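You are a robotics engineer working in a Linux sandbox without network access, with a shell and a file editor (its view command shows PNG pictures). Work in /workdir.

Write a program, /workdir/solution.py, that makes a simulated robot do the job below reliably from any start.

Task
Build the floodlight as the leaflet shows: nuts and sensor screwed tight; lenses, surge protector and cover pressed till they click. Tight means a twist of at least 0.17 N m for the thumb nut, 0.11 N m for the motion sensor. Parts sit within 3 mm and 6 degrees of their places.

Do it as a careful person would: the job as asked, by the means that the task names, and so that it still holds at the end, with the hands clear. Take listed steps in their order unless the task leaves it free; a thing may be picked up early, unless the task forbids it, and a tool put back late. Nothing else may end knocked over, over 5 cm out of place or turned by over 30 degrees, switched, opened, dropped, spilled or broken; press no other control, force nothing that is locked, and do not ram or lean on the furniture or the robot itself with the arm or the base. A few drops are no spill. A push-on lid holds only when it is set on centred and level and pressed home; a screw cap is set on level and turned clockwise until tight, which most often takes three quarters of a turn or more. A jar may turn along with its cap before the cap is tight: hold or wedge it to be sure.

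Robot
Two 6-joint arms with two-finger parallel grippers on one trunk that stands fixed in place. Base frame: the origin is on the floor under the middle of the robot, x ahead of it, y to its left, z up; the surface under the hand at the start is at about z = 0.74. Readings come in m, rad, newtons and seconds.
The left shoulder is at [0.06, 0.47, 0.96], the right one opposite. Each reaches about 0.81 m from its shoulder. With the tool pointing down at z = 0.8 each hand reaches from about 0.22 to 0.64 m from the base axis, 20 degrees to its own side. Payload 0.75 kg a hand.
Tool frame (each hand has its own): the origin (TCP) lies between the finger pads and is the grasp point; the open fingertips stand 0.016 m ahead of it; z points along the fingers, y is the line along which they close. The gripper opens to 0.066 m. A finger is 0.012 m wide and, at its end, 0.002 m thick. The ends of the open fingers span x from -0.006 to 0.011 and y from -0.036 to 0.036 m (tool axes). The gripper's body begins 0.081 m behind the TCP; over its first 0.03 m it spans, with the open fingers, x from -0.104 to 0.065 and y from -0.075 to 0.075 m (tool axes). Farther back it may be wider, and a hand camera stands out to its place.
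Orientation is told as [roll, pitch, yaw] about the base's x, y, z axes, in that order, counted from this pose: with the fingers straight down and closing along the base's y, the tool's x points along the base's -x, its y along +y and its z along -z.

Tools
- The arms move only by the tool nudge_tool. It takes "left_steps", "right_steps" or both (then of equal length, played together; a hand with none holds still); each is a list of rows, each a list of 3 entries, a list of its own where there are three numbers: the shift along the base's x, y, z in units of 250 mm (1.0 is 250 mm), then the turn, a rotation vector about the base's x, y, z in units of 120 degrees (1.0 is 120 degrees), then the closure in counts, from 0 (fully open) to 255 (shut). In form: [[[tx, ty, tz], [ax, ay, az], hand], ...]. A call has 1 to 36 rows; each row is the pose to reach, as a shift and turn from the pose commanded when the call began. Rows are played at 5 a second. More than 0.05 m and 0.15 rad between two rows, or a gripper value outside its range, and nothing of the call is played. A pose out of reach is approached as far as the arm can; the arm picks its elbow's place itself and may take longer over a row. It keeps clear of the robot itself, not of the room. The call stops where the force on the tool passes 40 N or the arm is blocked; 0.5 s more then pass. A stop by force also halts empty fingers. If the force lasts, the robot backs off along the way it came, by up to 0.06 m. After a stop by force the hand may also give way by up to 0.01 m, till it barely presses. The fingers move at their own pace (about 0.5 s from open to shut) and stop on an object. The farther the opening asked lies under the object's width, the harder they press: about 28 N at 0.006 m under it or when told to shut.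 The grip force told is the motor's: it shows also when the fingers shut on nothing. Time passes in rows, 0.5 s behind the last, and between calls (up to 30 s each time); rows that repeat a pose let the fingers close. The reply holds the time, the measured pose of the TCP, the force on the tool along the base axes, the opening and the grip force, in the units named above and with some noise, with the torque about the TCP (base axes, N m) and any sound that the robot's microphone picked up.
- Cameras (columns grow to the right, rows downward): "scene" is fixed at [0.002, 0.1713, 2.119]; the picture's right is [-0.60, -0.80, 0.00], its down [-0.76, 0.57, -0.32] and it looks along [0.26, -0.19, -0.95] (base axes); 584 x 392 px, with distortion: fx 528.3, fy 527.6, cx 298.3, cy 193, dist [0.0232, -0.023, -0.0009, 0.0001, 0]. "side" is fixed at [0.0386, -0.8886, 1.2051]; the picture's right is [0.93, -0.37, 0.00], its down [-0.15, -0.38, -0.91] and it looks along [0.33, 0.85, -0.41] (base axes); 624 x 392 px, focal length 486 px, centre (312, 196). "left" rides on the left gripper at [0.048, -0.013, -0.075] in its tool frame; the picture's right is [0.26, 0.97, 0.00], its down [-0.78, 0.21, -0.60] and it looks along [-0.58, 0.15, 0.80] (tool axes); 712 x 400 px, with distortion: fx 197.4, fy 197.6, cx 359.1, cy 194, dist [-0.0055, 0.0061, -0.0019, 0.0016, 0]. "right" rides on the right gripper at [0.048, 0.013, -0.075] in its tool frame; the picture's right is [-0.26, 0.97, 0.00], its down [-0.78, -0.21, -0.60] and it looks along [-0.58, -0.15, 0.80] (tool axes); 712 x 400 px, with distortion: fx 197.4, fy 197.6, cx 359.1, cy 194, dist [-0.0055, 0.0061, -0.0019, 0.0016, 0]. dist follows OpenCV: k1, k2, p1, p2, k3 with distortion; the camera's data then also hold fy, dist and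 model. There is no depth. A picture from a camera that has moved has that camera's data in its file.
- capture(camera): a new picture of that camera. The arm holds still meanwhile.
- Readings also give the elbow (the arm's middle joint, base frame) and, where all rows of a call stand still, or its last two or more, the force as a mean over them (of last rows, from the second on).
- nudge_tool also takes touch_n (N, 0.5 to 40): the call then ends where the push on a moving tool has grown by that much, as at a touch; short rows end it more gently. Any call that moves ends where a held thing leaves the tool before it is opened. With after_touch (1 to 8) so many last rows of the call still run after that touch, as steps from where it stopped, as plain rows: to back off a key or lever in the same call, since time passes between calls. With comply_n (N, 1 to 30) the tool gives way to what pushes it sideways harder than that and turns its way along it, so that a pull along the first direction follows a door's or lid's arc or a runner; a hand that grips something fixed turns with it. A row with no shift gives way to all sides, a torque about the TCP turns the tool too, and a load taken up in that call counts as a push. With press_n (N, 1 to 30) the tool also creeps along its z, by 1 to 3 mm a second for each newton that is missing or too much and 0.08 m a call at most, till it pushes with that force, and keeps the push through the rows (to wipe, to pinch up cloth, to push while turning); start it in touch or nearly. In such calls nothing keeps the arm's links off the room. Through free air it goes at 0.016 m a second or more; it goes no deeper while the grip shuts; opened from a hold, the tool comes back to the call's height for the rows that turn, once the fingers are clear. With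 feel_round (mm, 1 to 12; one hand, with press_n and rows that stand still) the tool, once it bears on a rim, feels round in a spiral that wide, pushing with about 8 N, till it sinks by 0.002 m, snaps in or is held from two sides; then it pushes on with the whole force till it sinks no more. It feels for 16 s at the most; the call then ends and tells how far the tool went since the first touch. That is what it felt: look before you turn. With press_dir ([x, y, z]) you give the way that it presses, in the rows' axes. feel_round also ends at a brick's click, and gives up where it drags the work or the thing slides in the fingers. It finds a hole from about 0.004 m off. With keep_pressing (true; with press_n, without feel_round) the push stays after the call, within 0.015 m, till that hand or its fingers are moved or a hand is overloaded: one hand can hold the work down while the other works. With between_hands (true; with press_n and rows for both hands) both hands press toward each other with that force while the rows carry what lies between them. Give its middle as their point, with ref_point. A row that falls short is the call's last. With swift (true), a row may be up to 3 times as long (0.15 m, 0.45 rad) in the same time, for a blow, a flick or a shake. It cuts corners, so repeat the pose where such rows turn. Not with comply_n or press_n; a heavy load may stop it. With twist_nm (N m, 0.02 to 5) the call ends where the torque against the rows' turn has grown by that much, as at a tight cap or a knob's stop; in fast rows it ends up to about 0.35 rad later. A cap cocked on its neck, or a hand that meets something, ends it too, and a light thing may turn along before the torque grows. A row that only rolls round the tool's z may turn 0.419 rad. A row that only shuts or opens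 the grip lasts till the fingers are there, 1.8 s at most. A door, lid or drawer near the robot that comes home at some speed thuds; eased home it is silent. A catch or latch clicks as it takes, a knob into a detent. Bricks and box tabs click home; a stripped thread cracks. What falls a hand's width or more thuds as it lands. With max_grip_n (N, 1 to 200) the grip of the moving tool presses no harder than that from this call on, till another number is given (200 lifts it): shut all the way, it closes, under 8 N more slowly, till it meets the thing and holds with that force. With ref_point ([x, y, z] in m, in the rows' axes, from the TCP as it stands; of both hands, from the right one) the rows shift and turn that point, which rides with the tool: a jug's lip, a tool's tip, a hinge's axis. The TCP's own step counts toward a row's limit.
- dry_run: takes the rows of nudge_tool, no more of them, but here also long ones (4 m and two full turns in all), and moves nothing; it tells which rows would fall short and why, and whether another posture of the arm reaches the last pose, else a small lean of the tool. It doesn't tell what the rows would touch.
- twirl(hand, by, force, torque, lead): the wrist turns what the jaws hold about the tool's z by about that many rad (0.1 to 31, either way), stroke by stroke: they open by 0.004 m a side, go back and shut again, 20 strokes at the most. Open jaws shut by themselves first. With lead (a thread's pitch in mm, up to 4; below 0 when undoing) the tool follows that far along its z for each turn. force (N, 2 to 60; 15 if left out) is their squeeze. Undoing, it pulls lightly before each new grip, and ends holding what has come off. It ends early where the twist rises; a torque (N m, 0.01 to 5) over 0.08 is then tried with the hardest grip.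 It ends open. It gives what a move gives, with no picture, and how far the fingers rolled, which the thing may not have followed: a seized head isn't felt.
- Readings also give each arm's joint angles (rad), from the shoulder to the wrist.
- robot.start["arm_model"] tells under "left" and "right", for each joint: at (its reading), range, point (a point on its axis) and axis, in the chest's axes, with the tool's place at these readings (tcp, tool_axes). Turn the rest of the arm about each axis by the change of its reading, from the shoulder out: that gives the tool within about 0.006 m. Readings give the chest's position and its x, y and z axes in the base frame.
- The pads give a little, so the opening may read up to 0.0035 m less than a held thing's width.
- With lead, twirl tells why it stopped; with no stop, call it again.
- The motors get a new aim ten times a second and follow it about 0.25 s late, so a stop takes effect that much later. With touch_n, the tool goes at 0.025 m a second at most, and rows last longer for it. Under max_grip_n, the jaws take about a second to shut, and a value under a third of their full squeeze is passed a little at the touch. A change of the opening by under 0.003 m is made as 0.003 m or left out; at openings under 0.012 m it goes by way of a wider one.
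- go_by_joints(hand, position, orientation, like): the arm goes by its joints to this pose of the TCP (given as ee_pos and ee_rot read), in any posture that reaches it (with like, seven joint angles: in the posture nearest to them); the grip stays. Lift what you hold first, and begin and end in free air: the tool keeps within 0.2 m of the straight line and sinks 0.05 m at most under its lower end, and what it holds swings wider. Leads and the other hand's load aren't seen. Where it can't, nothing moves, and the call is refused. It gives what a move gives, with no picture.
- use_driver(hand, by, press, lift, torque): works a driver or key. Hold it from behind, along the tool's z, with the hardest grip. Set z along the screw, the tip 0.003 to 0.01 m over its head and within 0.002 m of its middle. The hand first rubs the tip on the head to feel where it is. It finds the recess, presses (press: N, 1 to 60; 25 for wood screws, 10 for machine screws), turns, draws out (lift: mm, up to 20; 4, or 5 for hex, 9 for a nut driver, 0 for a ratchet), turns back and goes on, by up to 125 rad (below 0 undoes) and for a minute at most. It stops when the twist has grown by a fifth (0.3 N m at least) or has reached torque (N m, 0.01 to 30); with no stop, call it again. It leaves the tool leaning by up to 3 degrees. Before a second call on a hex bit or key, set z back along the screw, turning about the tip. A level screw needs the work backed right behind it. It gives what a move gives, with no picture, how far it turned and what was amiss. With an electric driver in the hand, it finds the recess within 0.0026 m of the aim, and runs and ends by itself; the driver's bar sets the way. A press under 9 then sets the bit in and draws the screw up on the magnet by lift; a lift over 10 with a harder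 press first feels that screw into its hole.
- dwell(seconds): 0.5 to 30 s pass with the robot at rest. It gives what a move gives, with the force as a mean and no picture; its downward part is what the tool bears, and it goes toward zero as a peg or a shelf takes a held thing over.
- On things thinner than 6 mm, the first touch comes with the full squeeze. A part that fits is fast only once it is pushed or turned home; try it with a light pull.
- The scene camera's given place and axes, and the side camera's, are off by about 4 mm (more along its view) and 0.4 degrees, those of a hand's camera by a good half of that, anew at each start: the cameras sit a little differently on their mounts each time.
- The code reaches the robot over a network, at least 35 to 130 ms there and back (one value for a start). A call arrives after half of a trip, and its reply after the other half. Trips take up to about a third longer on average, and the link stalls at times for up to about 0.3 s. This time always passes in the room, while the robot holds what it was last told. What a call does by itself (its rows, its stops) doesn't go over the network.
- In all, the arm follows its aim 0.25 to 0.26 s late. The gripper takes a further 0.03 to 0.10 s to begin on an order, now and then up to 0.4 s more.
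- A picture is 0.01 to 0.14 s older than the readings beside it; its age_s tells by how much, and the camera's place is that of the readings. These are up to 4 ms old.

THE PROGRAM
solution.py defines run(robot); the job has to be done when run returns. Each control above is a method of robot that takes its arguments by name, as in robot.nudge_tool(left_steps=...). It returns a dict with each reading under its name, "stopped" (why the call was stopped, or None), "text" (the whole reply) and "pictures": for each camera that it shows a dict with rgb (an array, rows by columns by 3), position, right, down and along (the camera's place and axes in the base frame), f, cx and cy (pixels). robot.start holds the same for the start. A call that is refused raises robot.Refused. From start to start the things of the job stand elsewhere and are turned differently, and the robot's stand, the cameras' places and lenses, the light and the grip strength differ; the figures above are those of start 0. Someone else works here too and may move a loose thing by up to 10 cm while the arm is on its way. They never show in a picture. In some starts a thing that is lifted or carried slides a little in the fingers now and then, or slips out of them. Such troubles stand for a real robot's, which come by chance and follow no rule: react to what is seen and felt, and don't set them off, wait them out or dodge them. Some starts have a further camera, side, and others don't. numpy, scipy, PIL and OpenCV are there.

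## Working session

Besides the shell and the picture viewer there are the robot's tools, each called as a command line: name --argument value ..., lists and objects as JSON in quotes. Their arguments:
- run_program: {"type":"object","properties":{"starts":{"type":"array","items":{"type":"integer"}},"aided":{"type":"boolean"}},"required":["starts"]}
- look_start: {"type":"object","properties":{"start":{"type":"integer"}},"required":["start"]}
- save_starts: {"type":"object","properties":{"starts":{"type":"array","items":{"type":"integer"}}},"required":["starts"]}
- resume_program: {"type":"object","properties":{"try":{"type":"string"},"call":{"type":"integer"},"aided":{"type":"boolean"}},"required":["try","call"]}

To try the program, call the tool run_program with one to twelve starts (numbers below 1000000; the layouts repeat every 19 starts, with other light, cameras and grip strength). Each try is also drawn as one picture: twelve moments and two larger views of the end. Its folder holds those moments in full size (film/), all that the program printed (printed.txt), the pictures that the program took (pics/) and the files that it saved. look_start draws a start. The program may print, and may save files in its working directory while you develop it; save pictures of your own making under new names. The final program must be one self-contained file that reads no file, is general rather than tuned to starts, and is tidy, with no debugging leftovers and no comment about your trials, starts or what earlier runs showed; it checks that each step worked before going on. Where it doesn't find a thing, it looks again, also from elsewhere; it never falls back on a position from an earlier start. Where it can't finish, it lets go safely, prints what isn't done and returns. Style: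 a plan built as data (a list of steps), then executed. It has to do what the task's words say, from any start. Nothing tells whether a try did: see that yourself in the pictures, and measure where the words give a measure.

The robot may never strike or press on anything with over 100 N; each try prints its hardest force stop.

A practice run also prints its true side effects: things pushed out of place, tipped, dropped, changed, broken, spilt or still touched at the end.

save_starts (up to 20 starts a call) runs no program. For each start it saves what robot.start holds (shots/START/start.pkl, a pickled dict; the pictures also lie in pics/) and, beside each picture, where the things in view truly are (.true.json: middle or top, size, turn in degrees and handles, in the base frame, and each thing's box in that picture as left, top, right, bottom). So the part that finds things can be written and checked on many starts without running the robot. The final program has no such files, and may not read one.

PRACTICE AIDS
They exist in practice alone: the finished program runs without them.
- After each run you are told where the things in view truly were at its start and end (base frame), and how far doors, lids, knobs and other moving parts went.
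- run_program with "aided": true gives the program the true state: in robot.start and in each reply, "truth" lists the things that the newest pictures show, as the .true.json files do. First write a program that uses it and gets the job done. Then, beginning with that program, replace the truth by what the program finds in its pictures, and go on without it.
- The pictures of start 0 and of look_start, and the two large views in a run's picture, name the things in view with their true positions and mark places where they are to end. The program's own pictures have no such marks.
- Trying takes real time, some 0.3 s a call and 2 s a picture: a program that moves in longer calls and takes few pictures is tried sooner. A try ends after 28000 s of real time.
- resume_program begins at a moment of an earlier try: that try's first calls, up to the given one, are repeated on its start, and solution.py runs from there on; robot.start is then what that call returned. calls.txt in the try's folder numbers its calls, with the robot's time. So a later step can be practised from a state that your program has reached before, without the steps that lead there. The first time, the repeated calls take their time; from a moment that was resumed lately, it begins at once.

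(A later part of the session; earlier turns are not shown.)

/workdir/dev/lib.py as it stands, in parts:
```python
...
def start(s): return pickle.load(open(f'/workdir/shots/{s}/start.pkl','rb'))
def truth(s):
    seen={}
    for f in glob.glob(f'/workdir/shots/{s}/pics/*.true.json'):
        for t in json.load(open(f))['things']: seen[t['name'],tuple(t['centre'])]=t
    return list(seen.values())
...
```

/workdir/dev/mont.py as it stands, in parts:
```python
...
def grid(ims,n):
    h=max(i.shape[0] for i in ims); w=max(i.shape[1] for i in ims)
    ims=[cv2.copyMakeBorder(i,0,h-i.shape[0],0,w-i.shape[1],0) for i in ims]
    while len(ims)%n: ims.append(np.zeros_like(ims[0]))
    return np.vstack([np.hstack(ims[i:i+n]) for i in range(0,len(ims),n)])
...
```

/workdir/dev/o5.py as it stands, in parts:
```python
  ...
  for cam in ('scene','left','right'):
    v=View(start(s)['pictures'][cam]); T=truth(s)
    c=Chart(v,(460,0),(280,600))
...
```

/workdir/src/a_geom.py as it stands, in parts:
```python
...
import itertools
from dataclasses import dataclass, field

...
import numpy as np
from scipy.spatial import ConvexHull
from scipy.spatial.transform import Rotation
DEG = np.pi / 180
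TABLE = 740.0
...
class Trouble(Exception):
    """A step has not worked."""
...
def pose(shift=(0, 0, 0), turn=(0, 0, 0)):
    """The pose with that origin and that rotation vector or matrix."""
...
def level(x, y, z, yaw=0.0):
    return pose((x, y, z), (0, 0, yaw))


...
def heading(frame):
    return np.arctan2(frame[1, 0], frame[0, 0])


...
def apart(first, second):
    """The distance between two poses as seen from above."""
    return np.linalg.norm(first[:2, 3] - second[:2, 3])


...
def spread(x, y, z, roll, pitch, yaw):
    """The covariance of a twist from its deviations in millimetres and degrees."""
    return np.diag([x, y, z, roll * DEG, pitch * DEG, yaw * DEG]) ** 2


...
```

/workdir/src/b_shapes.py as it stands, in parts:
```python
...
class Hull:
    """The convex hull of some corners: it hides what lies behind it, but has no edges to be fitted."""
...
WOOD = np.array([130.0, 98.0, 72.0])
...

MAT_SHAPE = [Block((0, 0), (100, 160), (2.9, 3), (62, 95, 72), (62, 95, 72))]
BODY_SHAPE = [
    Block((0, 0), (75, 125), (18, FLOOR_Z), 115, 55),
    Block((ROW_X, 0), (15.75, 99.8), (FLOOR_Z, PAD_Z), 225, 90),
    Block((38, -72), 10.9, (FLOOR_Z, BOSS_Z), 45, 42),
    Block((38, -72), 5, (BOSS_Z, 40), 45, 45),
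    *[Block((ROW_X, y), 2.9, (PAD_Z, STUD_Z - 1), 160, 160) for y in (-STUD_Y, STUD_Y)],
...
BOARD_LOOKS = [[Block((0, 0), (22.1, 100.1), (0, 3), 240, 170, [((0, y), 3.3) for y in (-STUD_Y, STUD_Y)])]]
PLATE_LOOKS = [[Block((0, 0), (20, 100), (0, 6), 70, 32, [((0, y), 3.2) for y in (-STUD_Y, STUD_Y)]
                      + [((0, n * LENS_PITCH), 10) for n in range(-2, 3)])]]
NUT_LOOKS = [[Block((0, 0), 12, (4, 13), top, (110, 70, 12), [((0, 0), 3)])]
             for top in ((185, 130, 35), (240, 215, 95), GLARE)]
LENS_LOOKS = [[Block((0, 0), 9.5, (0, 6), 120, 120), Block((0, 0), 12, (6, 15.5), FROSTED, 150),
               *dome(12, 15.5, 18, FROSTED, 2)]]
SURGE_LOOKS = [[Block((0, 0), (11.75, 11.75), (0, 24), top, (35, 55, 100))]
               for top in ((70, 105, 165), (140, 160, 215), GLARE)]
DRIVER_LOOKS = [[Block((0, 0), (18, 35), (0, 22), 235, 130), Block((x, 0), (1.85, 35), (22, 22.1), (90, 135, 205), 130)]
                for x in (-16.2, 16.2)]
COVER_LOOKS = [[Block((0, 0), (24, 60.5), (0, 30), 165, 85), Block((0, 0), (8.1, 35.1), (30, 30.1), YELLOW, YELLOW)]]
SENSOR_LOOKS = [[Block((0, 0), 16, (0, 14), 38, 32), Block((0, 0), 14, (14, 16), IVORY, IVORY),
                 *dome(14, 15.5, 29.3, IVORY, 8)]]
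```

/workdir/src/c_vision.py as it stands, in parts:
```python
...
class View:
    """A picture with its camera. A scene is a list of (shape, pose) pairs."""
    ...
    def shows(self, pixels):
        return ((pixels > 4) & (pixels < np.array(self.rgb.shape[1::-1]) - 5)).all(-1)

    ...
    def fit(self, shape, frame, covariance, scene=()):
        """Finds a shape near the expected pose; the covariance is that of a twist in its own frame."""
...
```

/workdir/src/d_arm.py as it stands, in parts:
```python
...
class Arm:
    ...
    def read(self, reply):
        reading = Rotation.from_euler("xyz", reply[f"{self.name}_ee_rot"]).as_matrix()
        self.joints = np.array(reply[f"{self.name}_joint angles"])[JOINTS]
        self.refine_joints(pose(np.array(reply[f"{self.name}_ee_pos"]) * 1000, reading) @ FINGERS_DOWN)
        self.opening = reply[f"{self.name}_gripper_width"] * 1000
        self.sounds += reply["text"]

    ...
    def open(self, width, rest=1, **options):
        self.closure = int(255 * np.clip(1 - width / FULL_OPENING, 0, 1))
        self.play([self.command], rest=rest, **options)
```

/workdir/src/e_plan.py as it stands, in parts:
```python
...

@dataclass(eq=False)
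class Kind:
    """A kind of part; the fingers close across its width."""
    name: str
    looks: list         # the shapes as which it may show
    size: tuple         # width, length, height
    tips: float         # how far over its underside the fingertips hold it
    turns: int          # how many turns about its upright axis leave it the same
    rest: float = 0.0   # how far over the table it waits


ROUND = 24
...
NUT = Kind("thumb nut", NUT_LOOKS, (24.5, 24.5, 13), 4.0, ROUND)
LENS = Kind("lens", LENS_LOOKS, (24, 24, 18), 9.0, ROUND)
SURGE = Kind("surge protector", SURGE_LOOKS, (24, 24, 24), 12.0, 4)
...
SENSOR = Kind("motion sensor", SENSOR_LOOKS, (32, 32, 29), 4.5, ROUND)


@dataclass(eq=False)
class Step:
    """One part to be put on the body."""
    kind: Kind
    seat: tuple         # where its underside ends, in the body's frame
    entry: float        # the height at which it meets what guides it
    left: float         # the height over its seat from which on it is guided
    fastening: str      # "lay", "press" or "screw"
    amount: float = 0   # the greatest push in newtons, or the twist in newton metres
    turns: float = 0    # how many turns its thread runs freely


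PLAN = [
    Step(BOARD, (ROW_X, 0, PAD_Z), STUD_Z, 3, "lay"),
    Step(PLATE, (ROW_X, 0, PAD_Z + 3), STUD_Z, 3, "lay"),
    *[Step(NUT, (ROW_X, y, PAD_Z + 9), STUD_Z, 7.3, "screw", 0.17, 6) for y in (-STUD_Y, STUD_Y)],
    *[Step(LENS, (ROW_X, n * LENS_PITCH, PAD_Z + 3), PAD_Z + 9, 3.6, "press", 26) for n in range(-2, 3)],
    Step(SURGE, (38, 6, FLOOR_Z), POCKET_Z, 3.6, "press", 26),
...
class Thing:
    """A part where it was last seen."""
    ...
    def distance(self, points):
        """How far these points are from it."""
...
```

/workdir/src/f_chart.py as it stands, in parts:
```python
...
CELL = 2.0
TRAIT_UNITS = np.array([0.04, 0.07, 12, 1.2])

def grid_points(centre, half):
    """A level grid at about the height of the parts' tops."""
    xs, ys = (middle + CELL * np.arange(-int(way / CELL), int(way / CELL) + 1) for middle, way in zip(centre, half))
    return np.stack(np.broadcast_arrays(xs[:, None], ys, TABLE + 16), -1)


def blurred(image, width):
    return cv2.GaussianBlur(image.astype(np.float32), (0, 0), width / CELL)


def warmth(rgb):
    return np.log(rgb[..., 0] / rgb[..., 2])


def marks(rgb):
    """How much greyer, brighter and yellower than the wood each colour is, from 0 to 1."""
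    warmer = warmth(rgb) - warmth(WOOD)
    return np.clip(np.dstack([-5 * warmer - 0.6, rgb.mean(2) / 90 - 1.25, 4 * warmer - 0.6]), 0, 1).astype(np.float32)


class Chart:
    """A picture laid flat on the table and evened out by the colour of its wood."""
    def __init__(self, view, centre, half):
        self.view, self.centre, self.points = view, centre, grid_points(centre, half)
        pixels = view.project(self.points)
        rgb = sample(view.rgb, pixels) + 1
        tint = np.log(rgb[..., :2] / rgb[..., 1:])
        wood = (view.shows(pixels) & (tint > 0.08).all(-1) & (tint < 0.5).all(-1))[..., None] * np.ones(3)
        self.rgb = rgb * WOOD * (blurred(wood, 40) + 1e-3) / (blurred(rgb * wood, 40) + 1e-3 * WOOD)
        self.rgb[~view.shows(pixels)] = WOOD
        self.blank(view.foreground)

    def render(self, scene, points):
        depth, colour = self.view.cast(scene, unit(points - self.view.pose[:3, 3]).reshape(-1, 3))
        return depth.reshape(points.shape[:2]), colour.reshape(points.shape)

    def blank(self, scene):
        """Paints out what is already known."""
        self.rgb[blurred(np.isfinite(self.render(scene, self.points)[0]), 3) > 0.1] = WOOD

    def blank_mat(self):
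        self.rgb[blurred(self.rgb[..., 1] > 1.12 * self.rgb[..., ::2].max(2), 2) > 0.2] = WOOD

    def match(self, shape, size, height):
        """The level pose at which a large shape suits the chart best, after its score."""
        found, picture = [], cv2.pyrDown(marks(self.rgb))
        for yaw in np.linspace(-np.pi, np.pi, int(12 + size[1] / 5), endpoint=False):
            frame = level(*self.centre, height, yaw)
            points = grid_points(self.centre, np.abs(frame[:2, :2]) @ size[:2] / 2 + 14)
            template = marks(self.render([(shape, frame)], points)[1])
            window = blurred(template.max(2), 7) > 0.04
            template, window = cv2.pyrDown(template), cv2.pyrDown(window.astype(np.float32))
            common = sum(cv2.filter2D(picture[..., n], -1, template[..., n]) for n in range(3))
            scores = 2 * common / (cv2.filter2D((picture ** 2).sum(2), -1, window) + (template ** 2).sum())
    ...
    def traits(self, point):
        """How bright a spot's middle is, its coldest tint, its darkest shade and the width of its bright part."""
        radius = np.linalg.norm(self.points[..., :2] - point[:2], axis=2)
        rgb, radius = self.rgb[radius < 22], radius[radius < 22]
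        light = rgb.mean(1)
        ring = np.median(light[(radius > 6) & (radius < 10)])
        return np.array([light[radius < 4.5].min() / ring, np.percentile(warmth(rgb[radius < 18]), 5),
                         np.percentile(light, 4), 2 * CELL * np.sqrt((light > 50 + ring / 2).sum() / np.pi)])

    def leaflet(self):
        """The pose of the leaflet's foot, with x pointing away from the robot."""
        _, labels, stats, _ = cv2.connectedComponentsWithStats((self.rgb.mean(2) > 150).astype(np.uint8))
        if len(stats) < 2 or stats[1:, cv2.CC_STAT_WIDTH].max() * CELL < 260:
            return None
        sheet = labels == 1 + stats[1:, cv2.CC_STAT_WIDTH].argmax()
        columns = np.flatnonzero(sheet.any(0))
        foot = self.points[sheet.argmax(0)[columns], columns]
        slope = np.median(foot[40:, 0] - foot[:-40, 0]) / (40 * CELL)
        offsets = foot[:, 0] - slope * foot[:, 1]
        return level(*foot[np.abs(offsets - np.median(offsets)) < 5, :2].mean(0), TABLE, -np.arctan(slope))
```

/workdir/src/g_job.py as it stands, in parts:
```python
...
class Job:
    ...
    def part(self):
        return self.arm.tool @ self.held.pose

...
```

View /workdir/v/a.png

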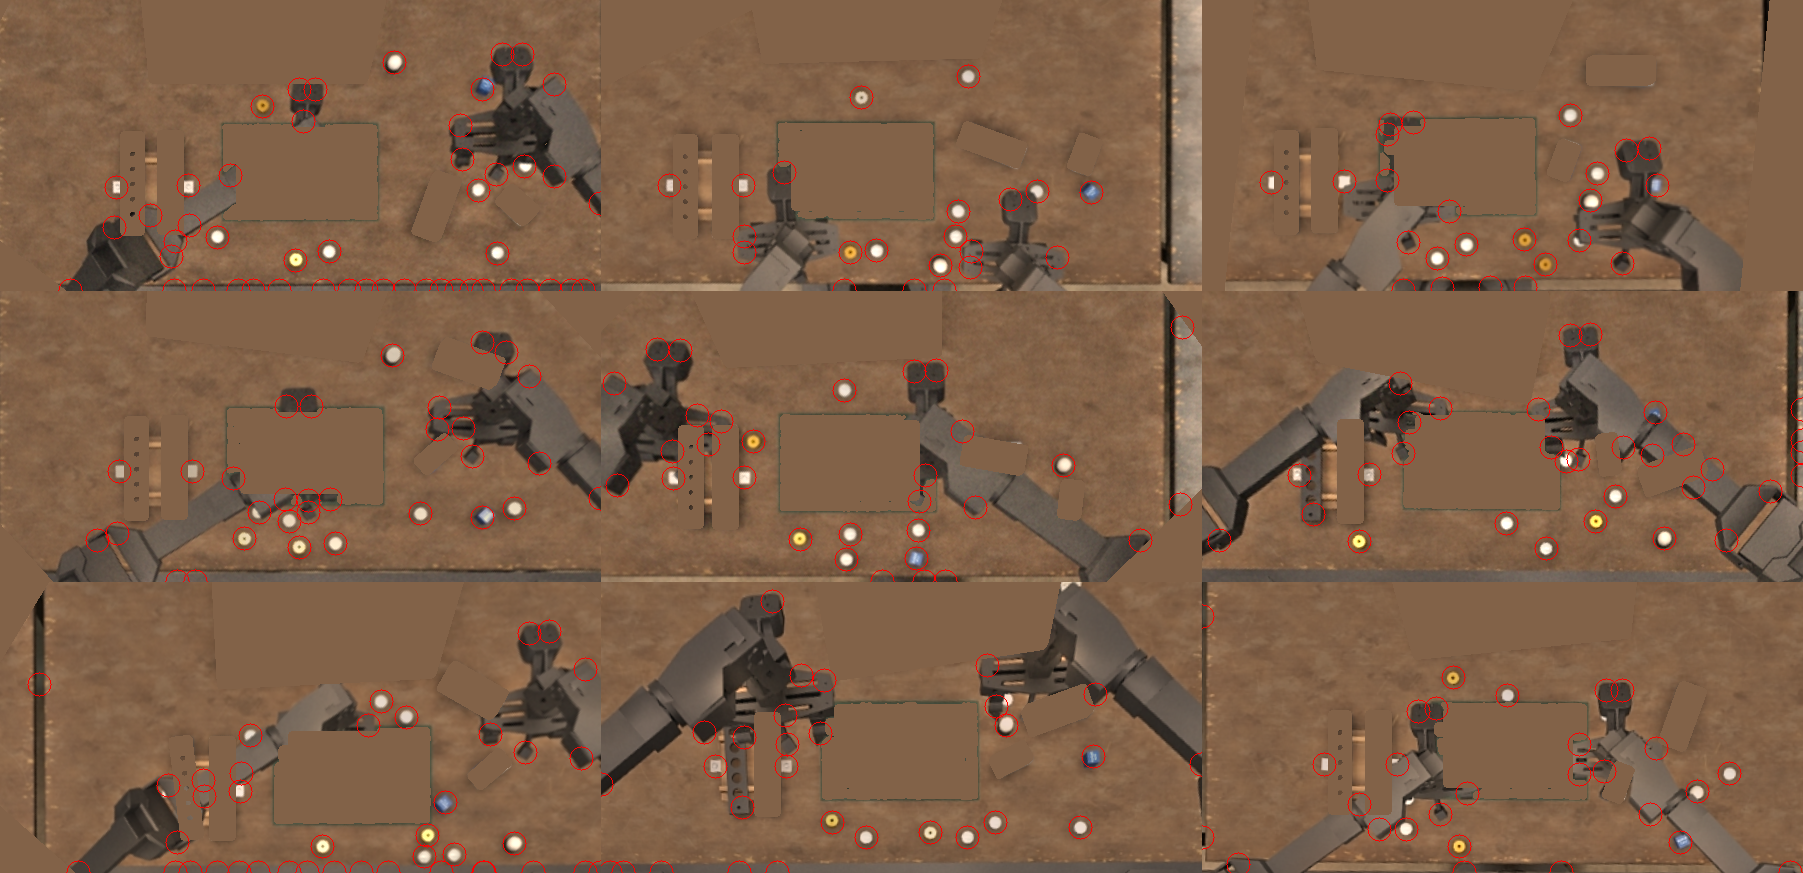

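```bash
cd /workdir && python - <<'E'
s=open('src/f_chart.py').read()
s=s.replace('TRAIT_UNITS = np.array([0.04, 0.07, 12, 1.2])','TRAIT_UNITS = np.array([0.06, 0.06, 15, 1.5, 0.02])')
s=s.replace('''        wood = (view.shows(pixels) & (tint > 0.08).all(-1) & (tint < 0.5).all(-1))[..., None] * np.ones(3)
        self.rgb = rgb * WOOD * (blurred(wood, 40) + 1e-3) / (blurred(rgb * wood, 40) + 1e-3 * WOOD)
        self.rgb[~view.shows(pixels)] = WOOD
''','''        brown = view.shows(pixels) & (tint > 0.08).all(-1) & (tint < 0.5).all(-1)
        if brown.sum() < 100:
            raise Trouble("the table isn't seen")
        wood = blurred(brown & (np.abs(tint - np.median(tint[brown], 0)) < 0.1).all(-1), 3) > 0.8
        weights = np.dstack([wood] * 3) + 1e-5
        self.rgb = rgb * WOOD * blurred(weights, 40) / blurred(rgb * weights, 40)
        self.table = largest(wood)
        self.rgb[~view.shows(pixels)] = WOOD
''')
s=s.replace('''def warmth(rgb):''','''def largest(mask):
    labels = cv2.connectedComponents(mask.astype(np.uint8))[1]
    return mask & (labels == np.bincount(labels[mask], minlength=1).argmax())


def warmth(rgb):''')
s=s.replace('''    def blank_mat(self):
        self.rgb[blurred(self.rgb[..., 1] > 1.12 * self.rgb[..., ::2].max(2), 2) > 0.2] = WOOD

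    def match(self, shape, size, height):
        """The level pose at which a large shape suits the chart best, after its score."""
        found, picture = [], cv2.pyrDown(marks(self.rgb))
        for yaw in np.linspace(-np.pi, np.pi, int(12 + size[1] / 5), endpoint=False):
            frame = level(*self.centre, height, yaw)
            points = grid_points(self.centre, np.abs(frame[:2, :2]) @ size[:2] / 2 + 14)
            template = marks(self.render([(shape, frame)], points)[1])
            window = blurred(template.max(2), 7) > 0.04
            template, window = cv2.pyrDown(template), cv2.pyrDown(window.astype(np.float32))
''','''    def blank_surroundings(self):
        """Paints out all beyond the table."""
        outline = cv2.convexHull(cv2.findNonZero(self.table.astype(np.uint8)))
        self.rgb[cv2.fillConvexPoly(np.zeros(self.table.shape, np.uint8), outline, 1) == 0] = WOOD

    def blank_mat(self):
        self.rgb[blurred(self.rgb[..., 1] > 1.1 * self.rgb[..., ::2].max(2), 3) > 0.12] = WOOD

    def match(self, kind):
        """The level pose at which a large thing suits the chart best, after its score."""
        found, picture, height = [], cv2.pyrDown(marks(self.rgb)), TABLE + kind.rest
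        for yaw in np.linspace(0, 2 * np.pi / kind.turns, (24 + kind.size[1] // 5) // kind.turns, endpoint=False):
            frame = level(*self.centre, height, yaw)
            half = np.round((np.abs(frame[:2, :2]) @ kind.size[:2] / 2 + 14) / (2 * CELL)) * 2 * CELL
            template = marks(self.render([(kind.looks[0], frame)], grid_points(self.centre, half)[::2, ::2])[1])
            template, window = blurred(template, 1), np.float32(blurred(template.max(2), 3.5) > 0.04)
''')
s=s.replace('''        """How bright a spot's middle is, its coldest tint, its darkest shade and the width of its bright part."""
        radius = np.linalg.norm(self.points[..., :2] - point[:2], axis=2)
        rgb, radius = self.rgb[radius < 22], radius[radius < 22]
        light = rgb.mean(1)
        ring = np.median(light[(radius > 6) & (radius < 10)])
        return np.array([light[radius < 4.5].min() / ring, np.percentile(warmth(rgb[radius < 18]), 5),
                         np.percentile(light, 4), 2 * CELL * np.sqrt((light > 50 + ring / 2).sum() / np.pi)])
''','''        """A spot's middle against its rim, its coldest tint, its darkest shade, its width and its squareness."""
        offsets = (self.points - point) @ (1, 1j, 0)
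        rgb, offsets = self.rgb[np.abs(offsets) < 22], offsets[np.abs(offsets) < 22]
        light, radius = rgb.mean(1), np.abs(offsets)
        rim = np.median(light[(radius > 6) & (radius < 10)])
        bright = np.clip(2 * (light - WOOD.mean()) / max(rim - WOOD.mean(), 20) - 0.5, 1e-6, 1) * (radius < 18)
        offsets = offsets - np.average(offsets, weights=bright)
        return np.array([light[radius < 4.5].min() / rim, np.percentile(warmth(rgb[radius < 18]), 5),
                         np.percentile(light, 4), 2 * CELL * np.sqrt(bright.sum() / np.pi),
                         abs(bright @ offsets ** 4) / (bright @ np.abs(offsets) ** 4)])

    def parts(self, kinds, mistakes):
        """One thing for each of these kinds, as far as they show. Earlier mistakes count against their places."""
        things = []
        for kind in sorted((kind for kind in kinds if not kind.traits), key=lambda kind: -kind.size[1]):
            score, frame = self.match(kind)
            if sum(thing.kind is kind and apart(thing.pose, frame) < 20 for thing in mistakes) > 1:
                self.blank([(kind.looks[0], frame)])
                score, frame = self.match(kind)
            if score > 0.78:
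                things.append(Thing(kind, frame))
                self.blank([(kind.looks[0], frame)])
        small, spots = [kind for kind in kinds if kind.traits], self.spots()
        costs = np.array([[min(kind.mismatch(traits) + 2 * sum(
            thing.kind is kind and thing.distance(point) < 6 for thing in mistakes), 7)
            for point, traits in spots] for kind in small]).reshape(len(small), len(spots))
        return things + [Thing(small[row], level(*spots[column][0][:2], TABLE))
                         for row, column in zip(*linear_sum_assignment(costs)) if costs[row, column] < 7]
''')
s=s.replace('''        _, labels, stats, _ = cv2.connectedComponentsWithStats((self.rgb.mean(2) > 150).astype(np.uint8))
        if len(stats) < 2 or stats[1:, cv2.CC_STAT_WIDTH].max() * CELL < 260:
            return None
        sheet = labels == 1 + stats[1:, cv2.CC_STAT_WIDTH].argmax()
        columns = np.flatnonzero(sheet.any(0))
''','''        sheet = largest(self.rgb.mean(2) > 150)
        columns = np.flatnonzero(sheet.any(0))
        if len(columns) * CELL < 280:
            return None
''')
open('src/f_chart.py','w').write(s)
s=open('src/a_geom.py').read()
s=s.replace('from dataclasses import dataclass, field','from dataclasses import dataclass').replace('from scipy.spatial import ConvexHull','from scipy.optimize import linear_sum_assignment\nfrom scipy.spatial import ConvexHull')
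open('src/a_geom.py','w').write(s)
s=open('src/b_shapes.py').read()
s=s.replace('MAT_SHAPE =','LEAFLET_SHAPE = [Hull([(x, y, z) for x, z in ((-6, 0), (-6, 16), (130, 275), (200, 0)) for y in (-216, 216)], 230)]\nMAT_SHAPE =')
open('src/b_shapes.py','w').write(s)
s=open('src/e_plan.py').read()
a=s.index('    rest: float'); b=s.index('@dataclass(eq=False)\nclass Step')
s=s[:a]+'''    rest: float = 0.0   # how far over the table it waits
    traits: tuple = ()  # for a small part, the range of each of the traits that Chart.traits tells

    def mismatch(self, traits):
        return np.linalg.norm((traits - np.clip(traits, *np.transpose(self.traits))) / TRAIT_UNITS)


ROUND = 24
TRAIT_UNITS = np.array([0.06, 0.06, 15, 1.5, 0.04])
BOARD = Kind("diode board", BOARD_LOOKS, (44, 200, 3), -4.0, 2, rest=16)
PLATE = Kind("lens plate", PLATE_LOOKS, (40, 200, 6), -1.5, 2, rest=16)
NUT = Kind("thumb nut", NUT_LOOKS, (24.5, 24.5, 13), 4.0, ROUND,
           traits=((0, 0.6), (0.1, 1.3), (50, 99), (14, 25), (0, 0.2)))
LENS = Kind("lens", LENS_LOOKS, (24, 24, 18), 9.0, ROUND,
            traits=((0.97, 1.1), (0.06, 0.22), (62, 99), (22.5, 24.8), (0, 0.06)))
SURGE = Kind("surge protector", SURGE_LOOKS, (24, 24, 24), 12.0, 4,
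             traits=((0.6, 1.3), (-1.5, -0.15), (35, 99), (0, 30), (0, 1)))
DRIVER = Kind("lamp driver", DRIVER_LOOKS, (36, 70, 22), 11.0, 2)
COVER = Kind("gear cover", COVER_LOOKS, (48, 121, 30), 14.0, 2)
SENSOR = Kind("motion sensor", SENSOR_LOOKS, (32, 32, 29), 4.5, ROUND,
              traits=((0.95, 1.1), (0.05, 0.26), (15, 50), (26, 31), (0, 0.1)))
MAT = Kind("body on its mat", [MAT_SHAPE + BODY_SHAPE], (200, 320, 3), 0, 1)
BODY = Kind("body", [BODY_SHAPE], (150, 270, 27), 0, 1)
LEAFLET = Kind("leaflet", [LEAFLET_SHAPE], (600, 430, 120), 0, 1)


'''+s[b:]
open('src/e_plan.py','w').write(s)
s=open('src/f_chart.py').read().replace('TRAIT_UNITS = np.array([0.06, 0.06, 15, 1.5, 0.02])\n',''); open('src/f_chart.py','w').write(s)
s=open('src/g_job.py').read()
import re
s=re.sub(r'\n(MAT|BODY|LEAFLET) = Kind.*','',s); open('src/g_job.py','w').write(s)
E
cat > dev/o4.py <<'E'
from lib import *
import time
F={}; ims=[]
def near(T,p):
    t=min(T,key=lambda t:np.linalg.norm(np.array(t['centre'][:2])*1000-p[:2])); return t,np.linalg.norm(np.array(t['centre'][:2])*1000-p[:2])
for s in map(int,sys.argv[1:]):
    t0=time.time(); v=View(start(s)['pictures']['scene']); c=Chart(v,(470,0),(290,600)); T=truth(s); out=[]
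    lf=c.leaflet(); c.blank_surroundings()
    if lf is not None: c.blank([(LEAFLET_SHAPE,lf)])
    else: out.append('NOLEAF')
    sc,f=c.match(MAT); fit=v.fit(MAT.looks[0],f,spread(4,4,.1,.01,.01,3)); out.append('body %.2f %.2f %.1f'%(sc,fit.score,heading(fit.pose)/DEG))
    c.blank([(BODY_SHAPE,fit.pose)]); c.blank_mat(); t1=time.time()
    P=c.parts([s_.kind for s_ in PLAN],[]); out.append('%d found %.1fs'%(len(P),time.time()-t1))
    for p in P:
        t,d=near(T,p.pose[:3,3])
        if d>25 or not t['name'].endswith(p.kind.name): out.append('BAD %s->%s'%(p.kind.name,t['name'] if d<25 else p.pose[:2,3]))
    im=np.clip(c.rgb,0,255).astype(np.uint8)[:,:,::-1].copy()
    for p,tr in c.spots():
        t,d=near(T,p); tag=any(np.linalg.norm(np.array(b['centre'][:2])*1000+(-30,y)-p[:2])<20 for b in T if 'body' in b['name'] for y in(222,360))
        F.setdefault('tag' if tag else t['name'] if d<22 else '-',[]).append(tr); cv2.circle(im,tuple(int(x) for x in((p-c.points[0,0])[1::-1]/2)),12,(0,0,255))
    if len(out)>2 or len(P)<13: ims.append(im[::-1,::-1].copy()); cv2.putText(ims[-1],str(s),(5,20),0,.7,(0,255,255),2)
    print(s,'%.0fs'%(time.time()-t0),' | '.join(out))
for k in sorted(F): print(k,len(F[k]),np.percentile(F[k],[3,10,50,90,97],axis=0).T.round(2).tolist())
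cv2.imwrite('/workdir/v/a.png',grid(ims[:12],3))
E
cd dev && python o4.py $(seq 0 24)
```

```text
0 6s body 0.90 0.54 0.0 | 10 found 2.1s
1 7s body 0.98 0.70 -0.1 | 13 found 2.4s
2 6s body 0.96 0.58 0.2 | 13 found 1.9s | BAD lens->[396. 462.]
3 7s body 0.93 0.47 0.1 | 13 found 2.5s | BAD lens->[400. 362.]
4 7s body 0.97 0.61 0.1 | 12 found 2.2s | BAD thumb nut->[386. 454.] | BAD lens->motion sensor | BAD motion sensor->[ 448. -230.]
5 7s body 0.86 0.68 -0.3 | 11 found 2.2s | BAD lamp driver->[ 388. -308.] | BAD lens->[ 408. -208.] | BAD surge protector->[418. 372.]
6 7s body 0.35 0.09 63.2 | 2 found 2.2s | BAD thumb nut->frosted lens | BAD surge protector->[274. 362.]
7 7s body 0.99 0.81 0.2 | 12 found 2.0s | BAD lens->[ 502. -366.]
8 7s body 0.96 0.65 -0.4 | 12 found 2.4s | BAD lens->[264. 246.] | BAD lens->[396. 356.]
9 7s body 0.95 0.50 0.1 | 11 found 1.8s | BAD lens plate->[ 492. -460.]
10 6s body 0.99 0.78 -0.2 | 12 found 1.9s | BAD thumb nut->[384. 258.]
11 8s body 0.80 0.11 -128.1 | 9 found 2.3s
12 8s body 0.98 0.64 0.3 | 13 found 2.5s | BAD lens plate->[488.  92.]
13 7s body 0.86 0.73 -0.1 | 11 found 2.1s | BAD lens->[384. 360.] | BAD motion sensor->[382. 212.]
14 8s body 0.96 0.67 -0.1 | 12 found 2.5s
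15 7s body 0.97 0.66 0.1 | 12 found 2.7s
16 7s body 0.98 0.68 0.2 | 13 found 2.6s | BAD lens plate->[540.  96.]
17 7s body 0.98 0.68 0.1 | 12 found 2.2s | BAD lens plate->[500. 204.] | BAD lamp driver->[332. 244.]
18 7s body 1.00 0.84 0.0 | 13 found 2.4s
19 8s body 0.96 0.55 0.4 | 13 found 2.5s
20 7s body 0.98 0.70 0.2 | 13 found 2.3s | BAD lens plate->[528. 232.]
21 8s body 0.96 0.56 -0.1 | 11 found 2.4s
22 6s body 0.93 0.41 0.5 | 12 found 2.0s
23 6s body 0.95 0.56 0.2 | 12 found 2.0s
24 7s body 0.97 0.65 0.6 | 13 found 2.1s | BAD thumb nut->frosted lens | BAD thumb nut->[292.  80.] | BAD lens->[288. -82.]
- 356 [[0.54, 0.69, 0.94, 0.99, 1.01], [0.14, 0.16, 0.19, 0.22, 0.24], [25.54, 29.89, 46.19, 71.51, 87.98], [0.04, 0.04, 0.04, 7.36, 25.81], [0.07, 0.07, 0.07, 0.83, 0.98]]
diode board 1 [[0.81, 0.81, 0.81, 0.81, 0.81], [0.1, 0.1, 0.1, 0.1, 0.1], [43.64, 43.64, 43.64, 43.64, 43.64], [26.07, 26.07, 26.07, 26.07, 26.07], [0.45, 0.45, 0.45, 0.45, 0.45]]
frosted lens 115 [[0.77, 0.98, 1.0, 1.02, 1.02], [0.07, 0.09, 0.13, 0.16, 0.2], [52.15, 68.78, 81.81, 87.51, 89.47], [18.23, 23.16, 23.94, 24.51, 24.85], [0.01, 0.01, 0.02, 0.05, 0.32]]
lamp driver 1 [[0.24, 0.24, 0.24, 0.24, 0.24], [0.19, 0.19, 0.19, 0.19, 0.19], [42.06, 42.06, 42.06, 42.06, 42.06], [21.75, 21.75, 21.75, 21.75, 21.75], [0.49, 0.49, 0.49, 0.49, 0.49]]
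lens plate 2 [[0.74, 0.75, 0.82, 0.89, 0.9], [0.18, 0.19, 0.2, 0.21, 0.21], [38.26, 38.54, 40.1, 41.67, 41.95], [0.04, 0.04, 0.04, 0.04, 0.04], [0.07, 0.07, 0.07, 0.07, 0.07]]
motion sensor 22 [[0.65, 0.98, 1.0, 1.03, 1.04], [0.07, 0.1, 0.16, 0.19, 0.21], [26.99, 28.33, 41.96, 56.07, 63.97], [22.43, 24.88, 26.2, 27.62, 27.96], [0.01, 0.02, 0.03, 0.07, 0.13]]
surge protector 23 [[0.53, 0.8, 0.99, 1.11, 1.22], [-0.81, -0.72, -0.5, -0.23, -0.13], [44.73, 46.94, 56.19, 70.57, 72.99], [18.17, 20.29, 23.17, 24.09, 25.11], [0.16, 0.22, 0.29, 0.36, 0.38]]
tag 35 [[0.69, 0.8, 0.91, 1.13, 1.3], [0.08, 0.11, 0.15, 0.19, 0.2], [46.05, 53.59, 81.5, 89.9, 92.2], [14.61, 17.96, 22.26, 24.94, 25.88], [0.06, 0.1, 0.31, 0.4, 0.52]]
thumb nut 44 [[0.14, 0.22, 0.39, 0.56, 0.73], [0.21, 0.24, 0.6, 0.69, 0.72], [45.39, 64.54, 74.54, 83.48, 86.87], [15.83, 20.9, 22.41, 23.5, 24.02], [0.01, 0.01, 0.02, 0.08, 0.08]]
```

View /workdir/v/a.png

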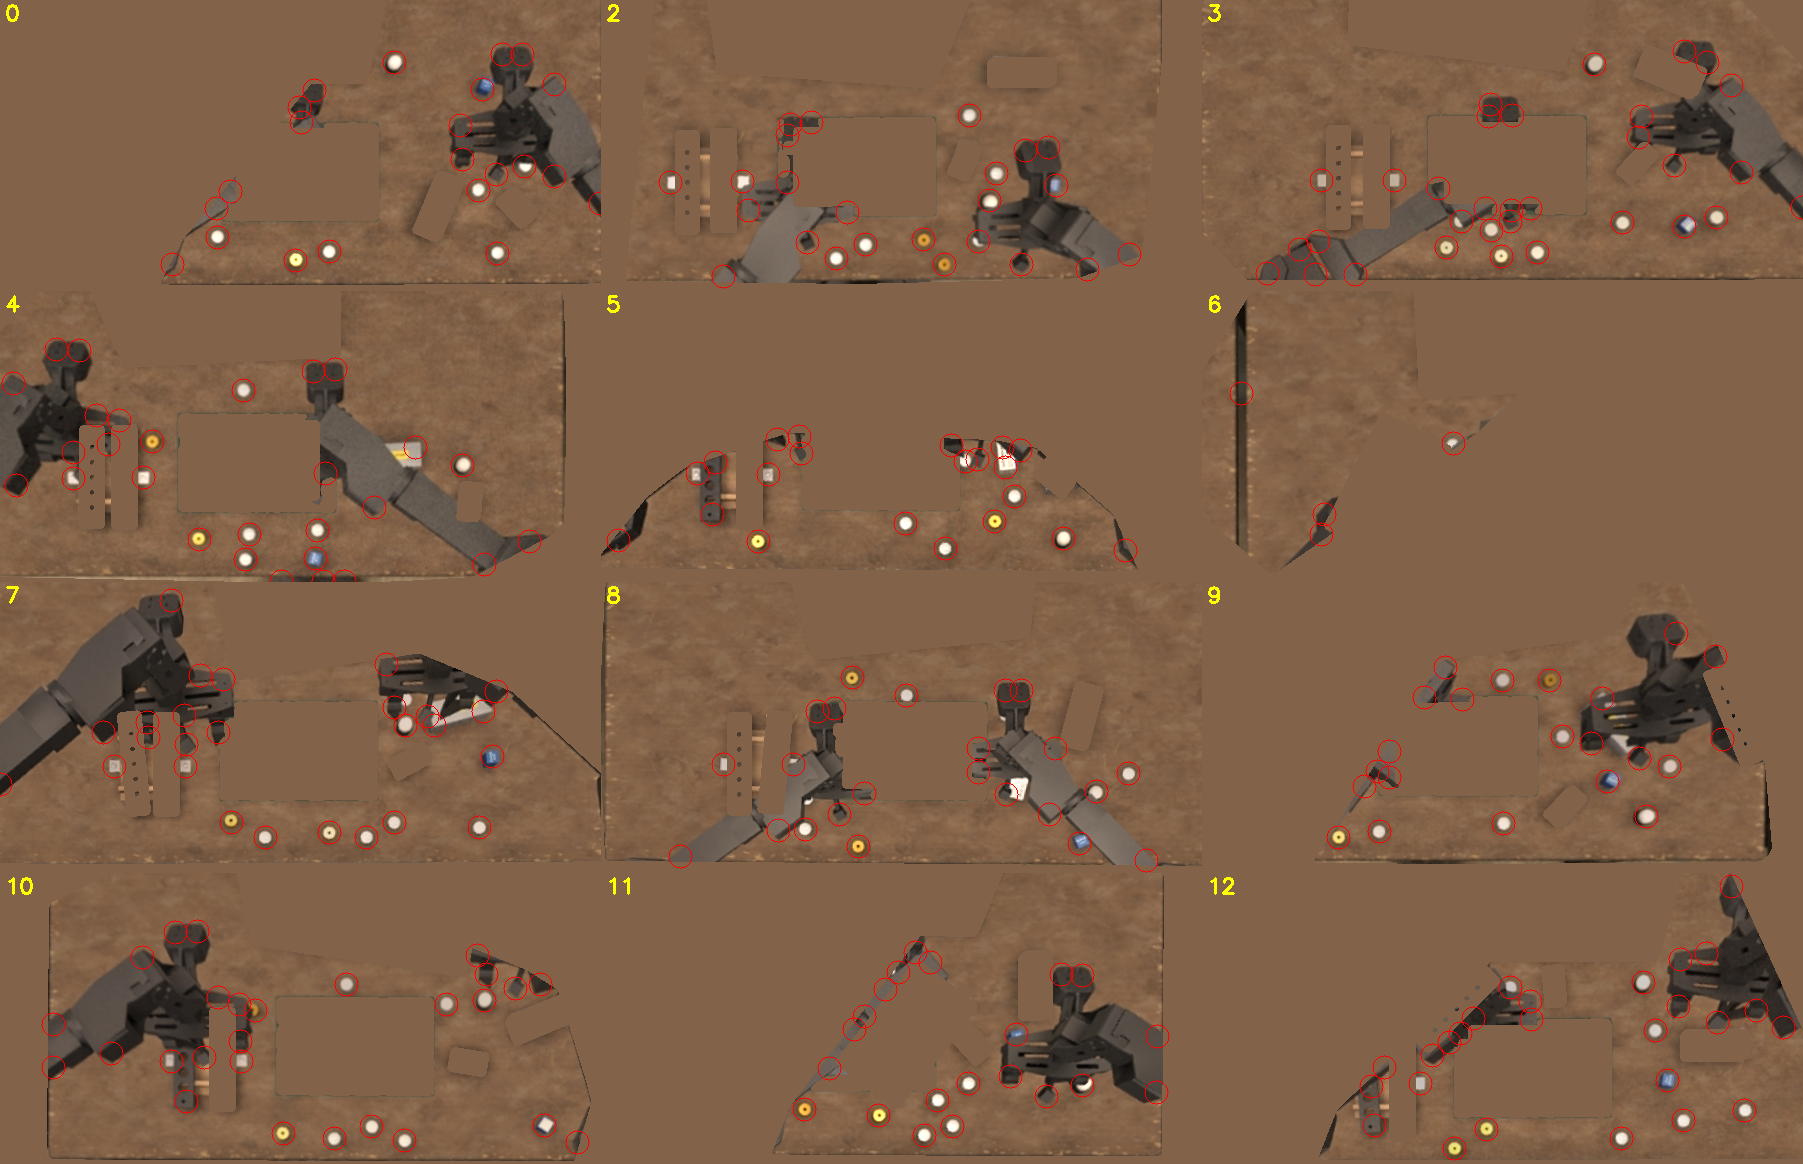

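```bash
cd /workdir && python - <<'E'
s=open('src/f_chart.py').read()
a=s.index('    def blank_surroundings'); b=s.index('    def blank_mat')
s=s[:a]+s[b:]
s=s.replace("        self.table = largest(wood)\n","")
a=s.index('def largest'); b=s.index('def warmth'); s=s[:a]+s[b:]
s=s.replace('''        sheet = largest(self.rgb.mean(2) > 150)
''','''        bright = self.rgb.mean(2) > 150
        labels = cv2.connectedComponents(bright.astype(np.uint8))[1]
        sheet = bright & (labels == np.bincount(labels[bright], minlength=1).argmax())
''')
s=s.replace('''            template, window = blurred(template, 1), np.float32(blurred(template.max(2), 3.5) > 0.04)
''','''            nearness = blurred(template.max(2), 4)
            window = np.float32((nearness > 0.06) + 6 * (nearness > 0.45) * (template.max(2) == 0))
            template = blurred(template, 1)
''')
s=s.replace('"""The level pose at which a large thing suits the chart best, after its score."""','"""The score and the level pose with which a large thing suits the chart best; its holes count most."""')
open('src/f_chart.py','w').write(s)
E
sed -i 's/ c.blank_surroundings()//' dev/o4.py; sed -i 's/^    P=c.parts/    out.append("plate %.2f"%c.match(PLATE)[0]); P=c.parts/' dev/o4.py; cd dev && python o4.py 0 1 2 3 4 5 6 7 8 9 10 11 12 13 14 15 16 17 18 20 24 2>&1 | head -21
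```

```text
0 7s body 0.96 0.54 0.0 | plate 0.69 | 12 found 3.0s
1 7s body 0.98 0.70 -0.1 | plate 0.82 | 13 found 2.7s
2 7s body 0.96 0.58 0.2 | plate 0.81 | 13 found 2.9s | BAD lens->[396. 462.]
3 7s body 0.93 0.47 0.1 | plate 0.85 | 12 found 2.7s | BAD lens->[400. 362.]
4 6s body 0.97 0.61 0.1 | plate 0.66 | 11 found 2.1s | BAD lens->[386. 456.]
5 6s body 0.98 0.68 -0.3 | plate 0.68 | 10 found 2.0s | BAD lens->[ 408. -208.]
6 6s body 0.97 0.61 0.2 | plate 0.60 | 12 found 2.2s | BAD lens->[342. 120.]
7 6s body 0.99 0.81 0.2 | plate 0.77 | 11 found 2.5s | BAD lens->[ 502. -366.]
8 6s body 0.96 0.65 -0.4 | plate 0.76 | 11 found 2.4s | BAD lens->[264. 246.] | BAD lens->motion sensor | BAD motion sensor->lens plate
9 8s body 0.96 0.50 0.1 | plate 0.87 | 12 found 3.2s | BAD diode board->[760. 256.]
10 7s body 0.99 0.78 -0.2 | plate 0.62 | 12 found 2.5s | BAD thumb nut->[384. 258.]
11 8s body 0.95 0.47 -0.3 | plate 0.85 | 13 found 3.0s | BAD lens->[394. 460.] | BAD motion sensor->[394. 314.]
12 8s body 0.98 0.64 0.3 | plate 0.61 | 12 found 3.3s
13 9s body 0.98 0.73 -0.1 | plate 0.69 | 12 found 3.2s | BAD thumb nut->motion sensor | BAD motion sensor->[384. 354.]
14 8s body 0.96 0.67 -0.1 | plate 0.67 | 12 found 2.8s | BAD lens->[382. 406.]
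15 8s body 0.97 0.66 0.1 | plate 0.83 | 12 found 3.3s
16 6s body 0.97 0.68 0.2 | plate 0.61 | 12 found 2.4s
17 7s body 0.98 0.68 0.1 | plate 0.62 | 11 found 2.7s | BAD lamp driver->[332. 244.]
18 8s body 1.00 0.84 0.0 | plate 0.91 | 13 found 3.3s
20 8s body 0.98 0.70 0.2 | plate 0.63 | 12 found 3.4s
24 8s body 0.97 0.65 0.6 | plate 0.81 | 13 found 3.1s | BAD thumb nut->frosted lens | BAD thumb nut->[292.  80.] | BAD lens->[288. -82.]
```

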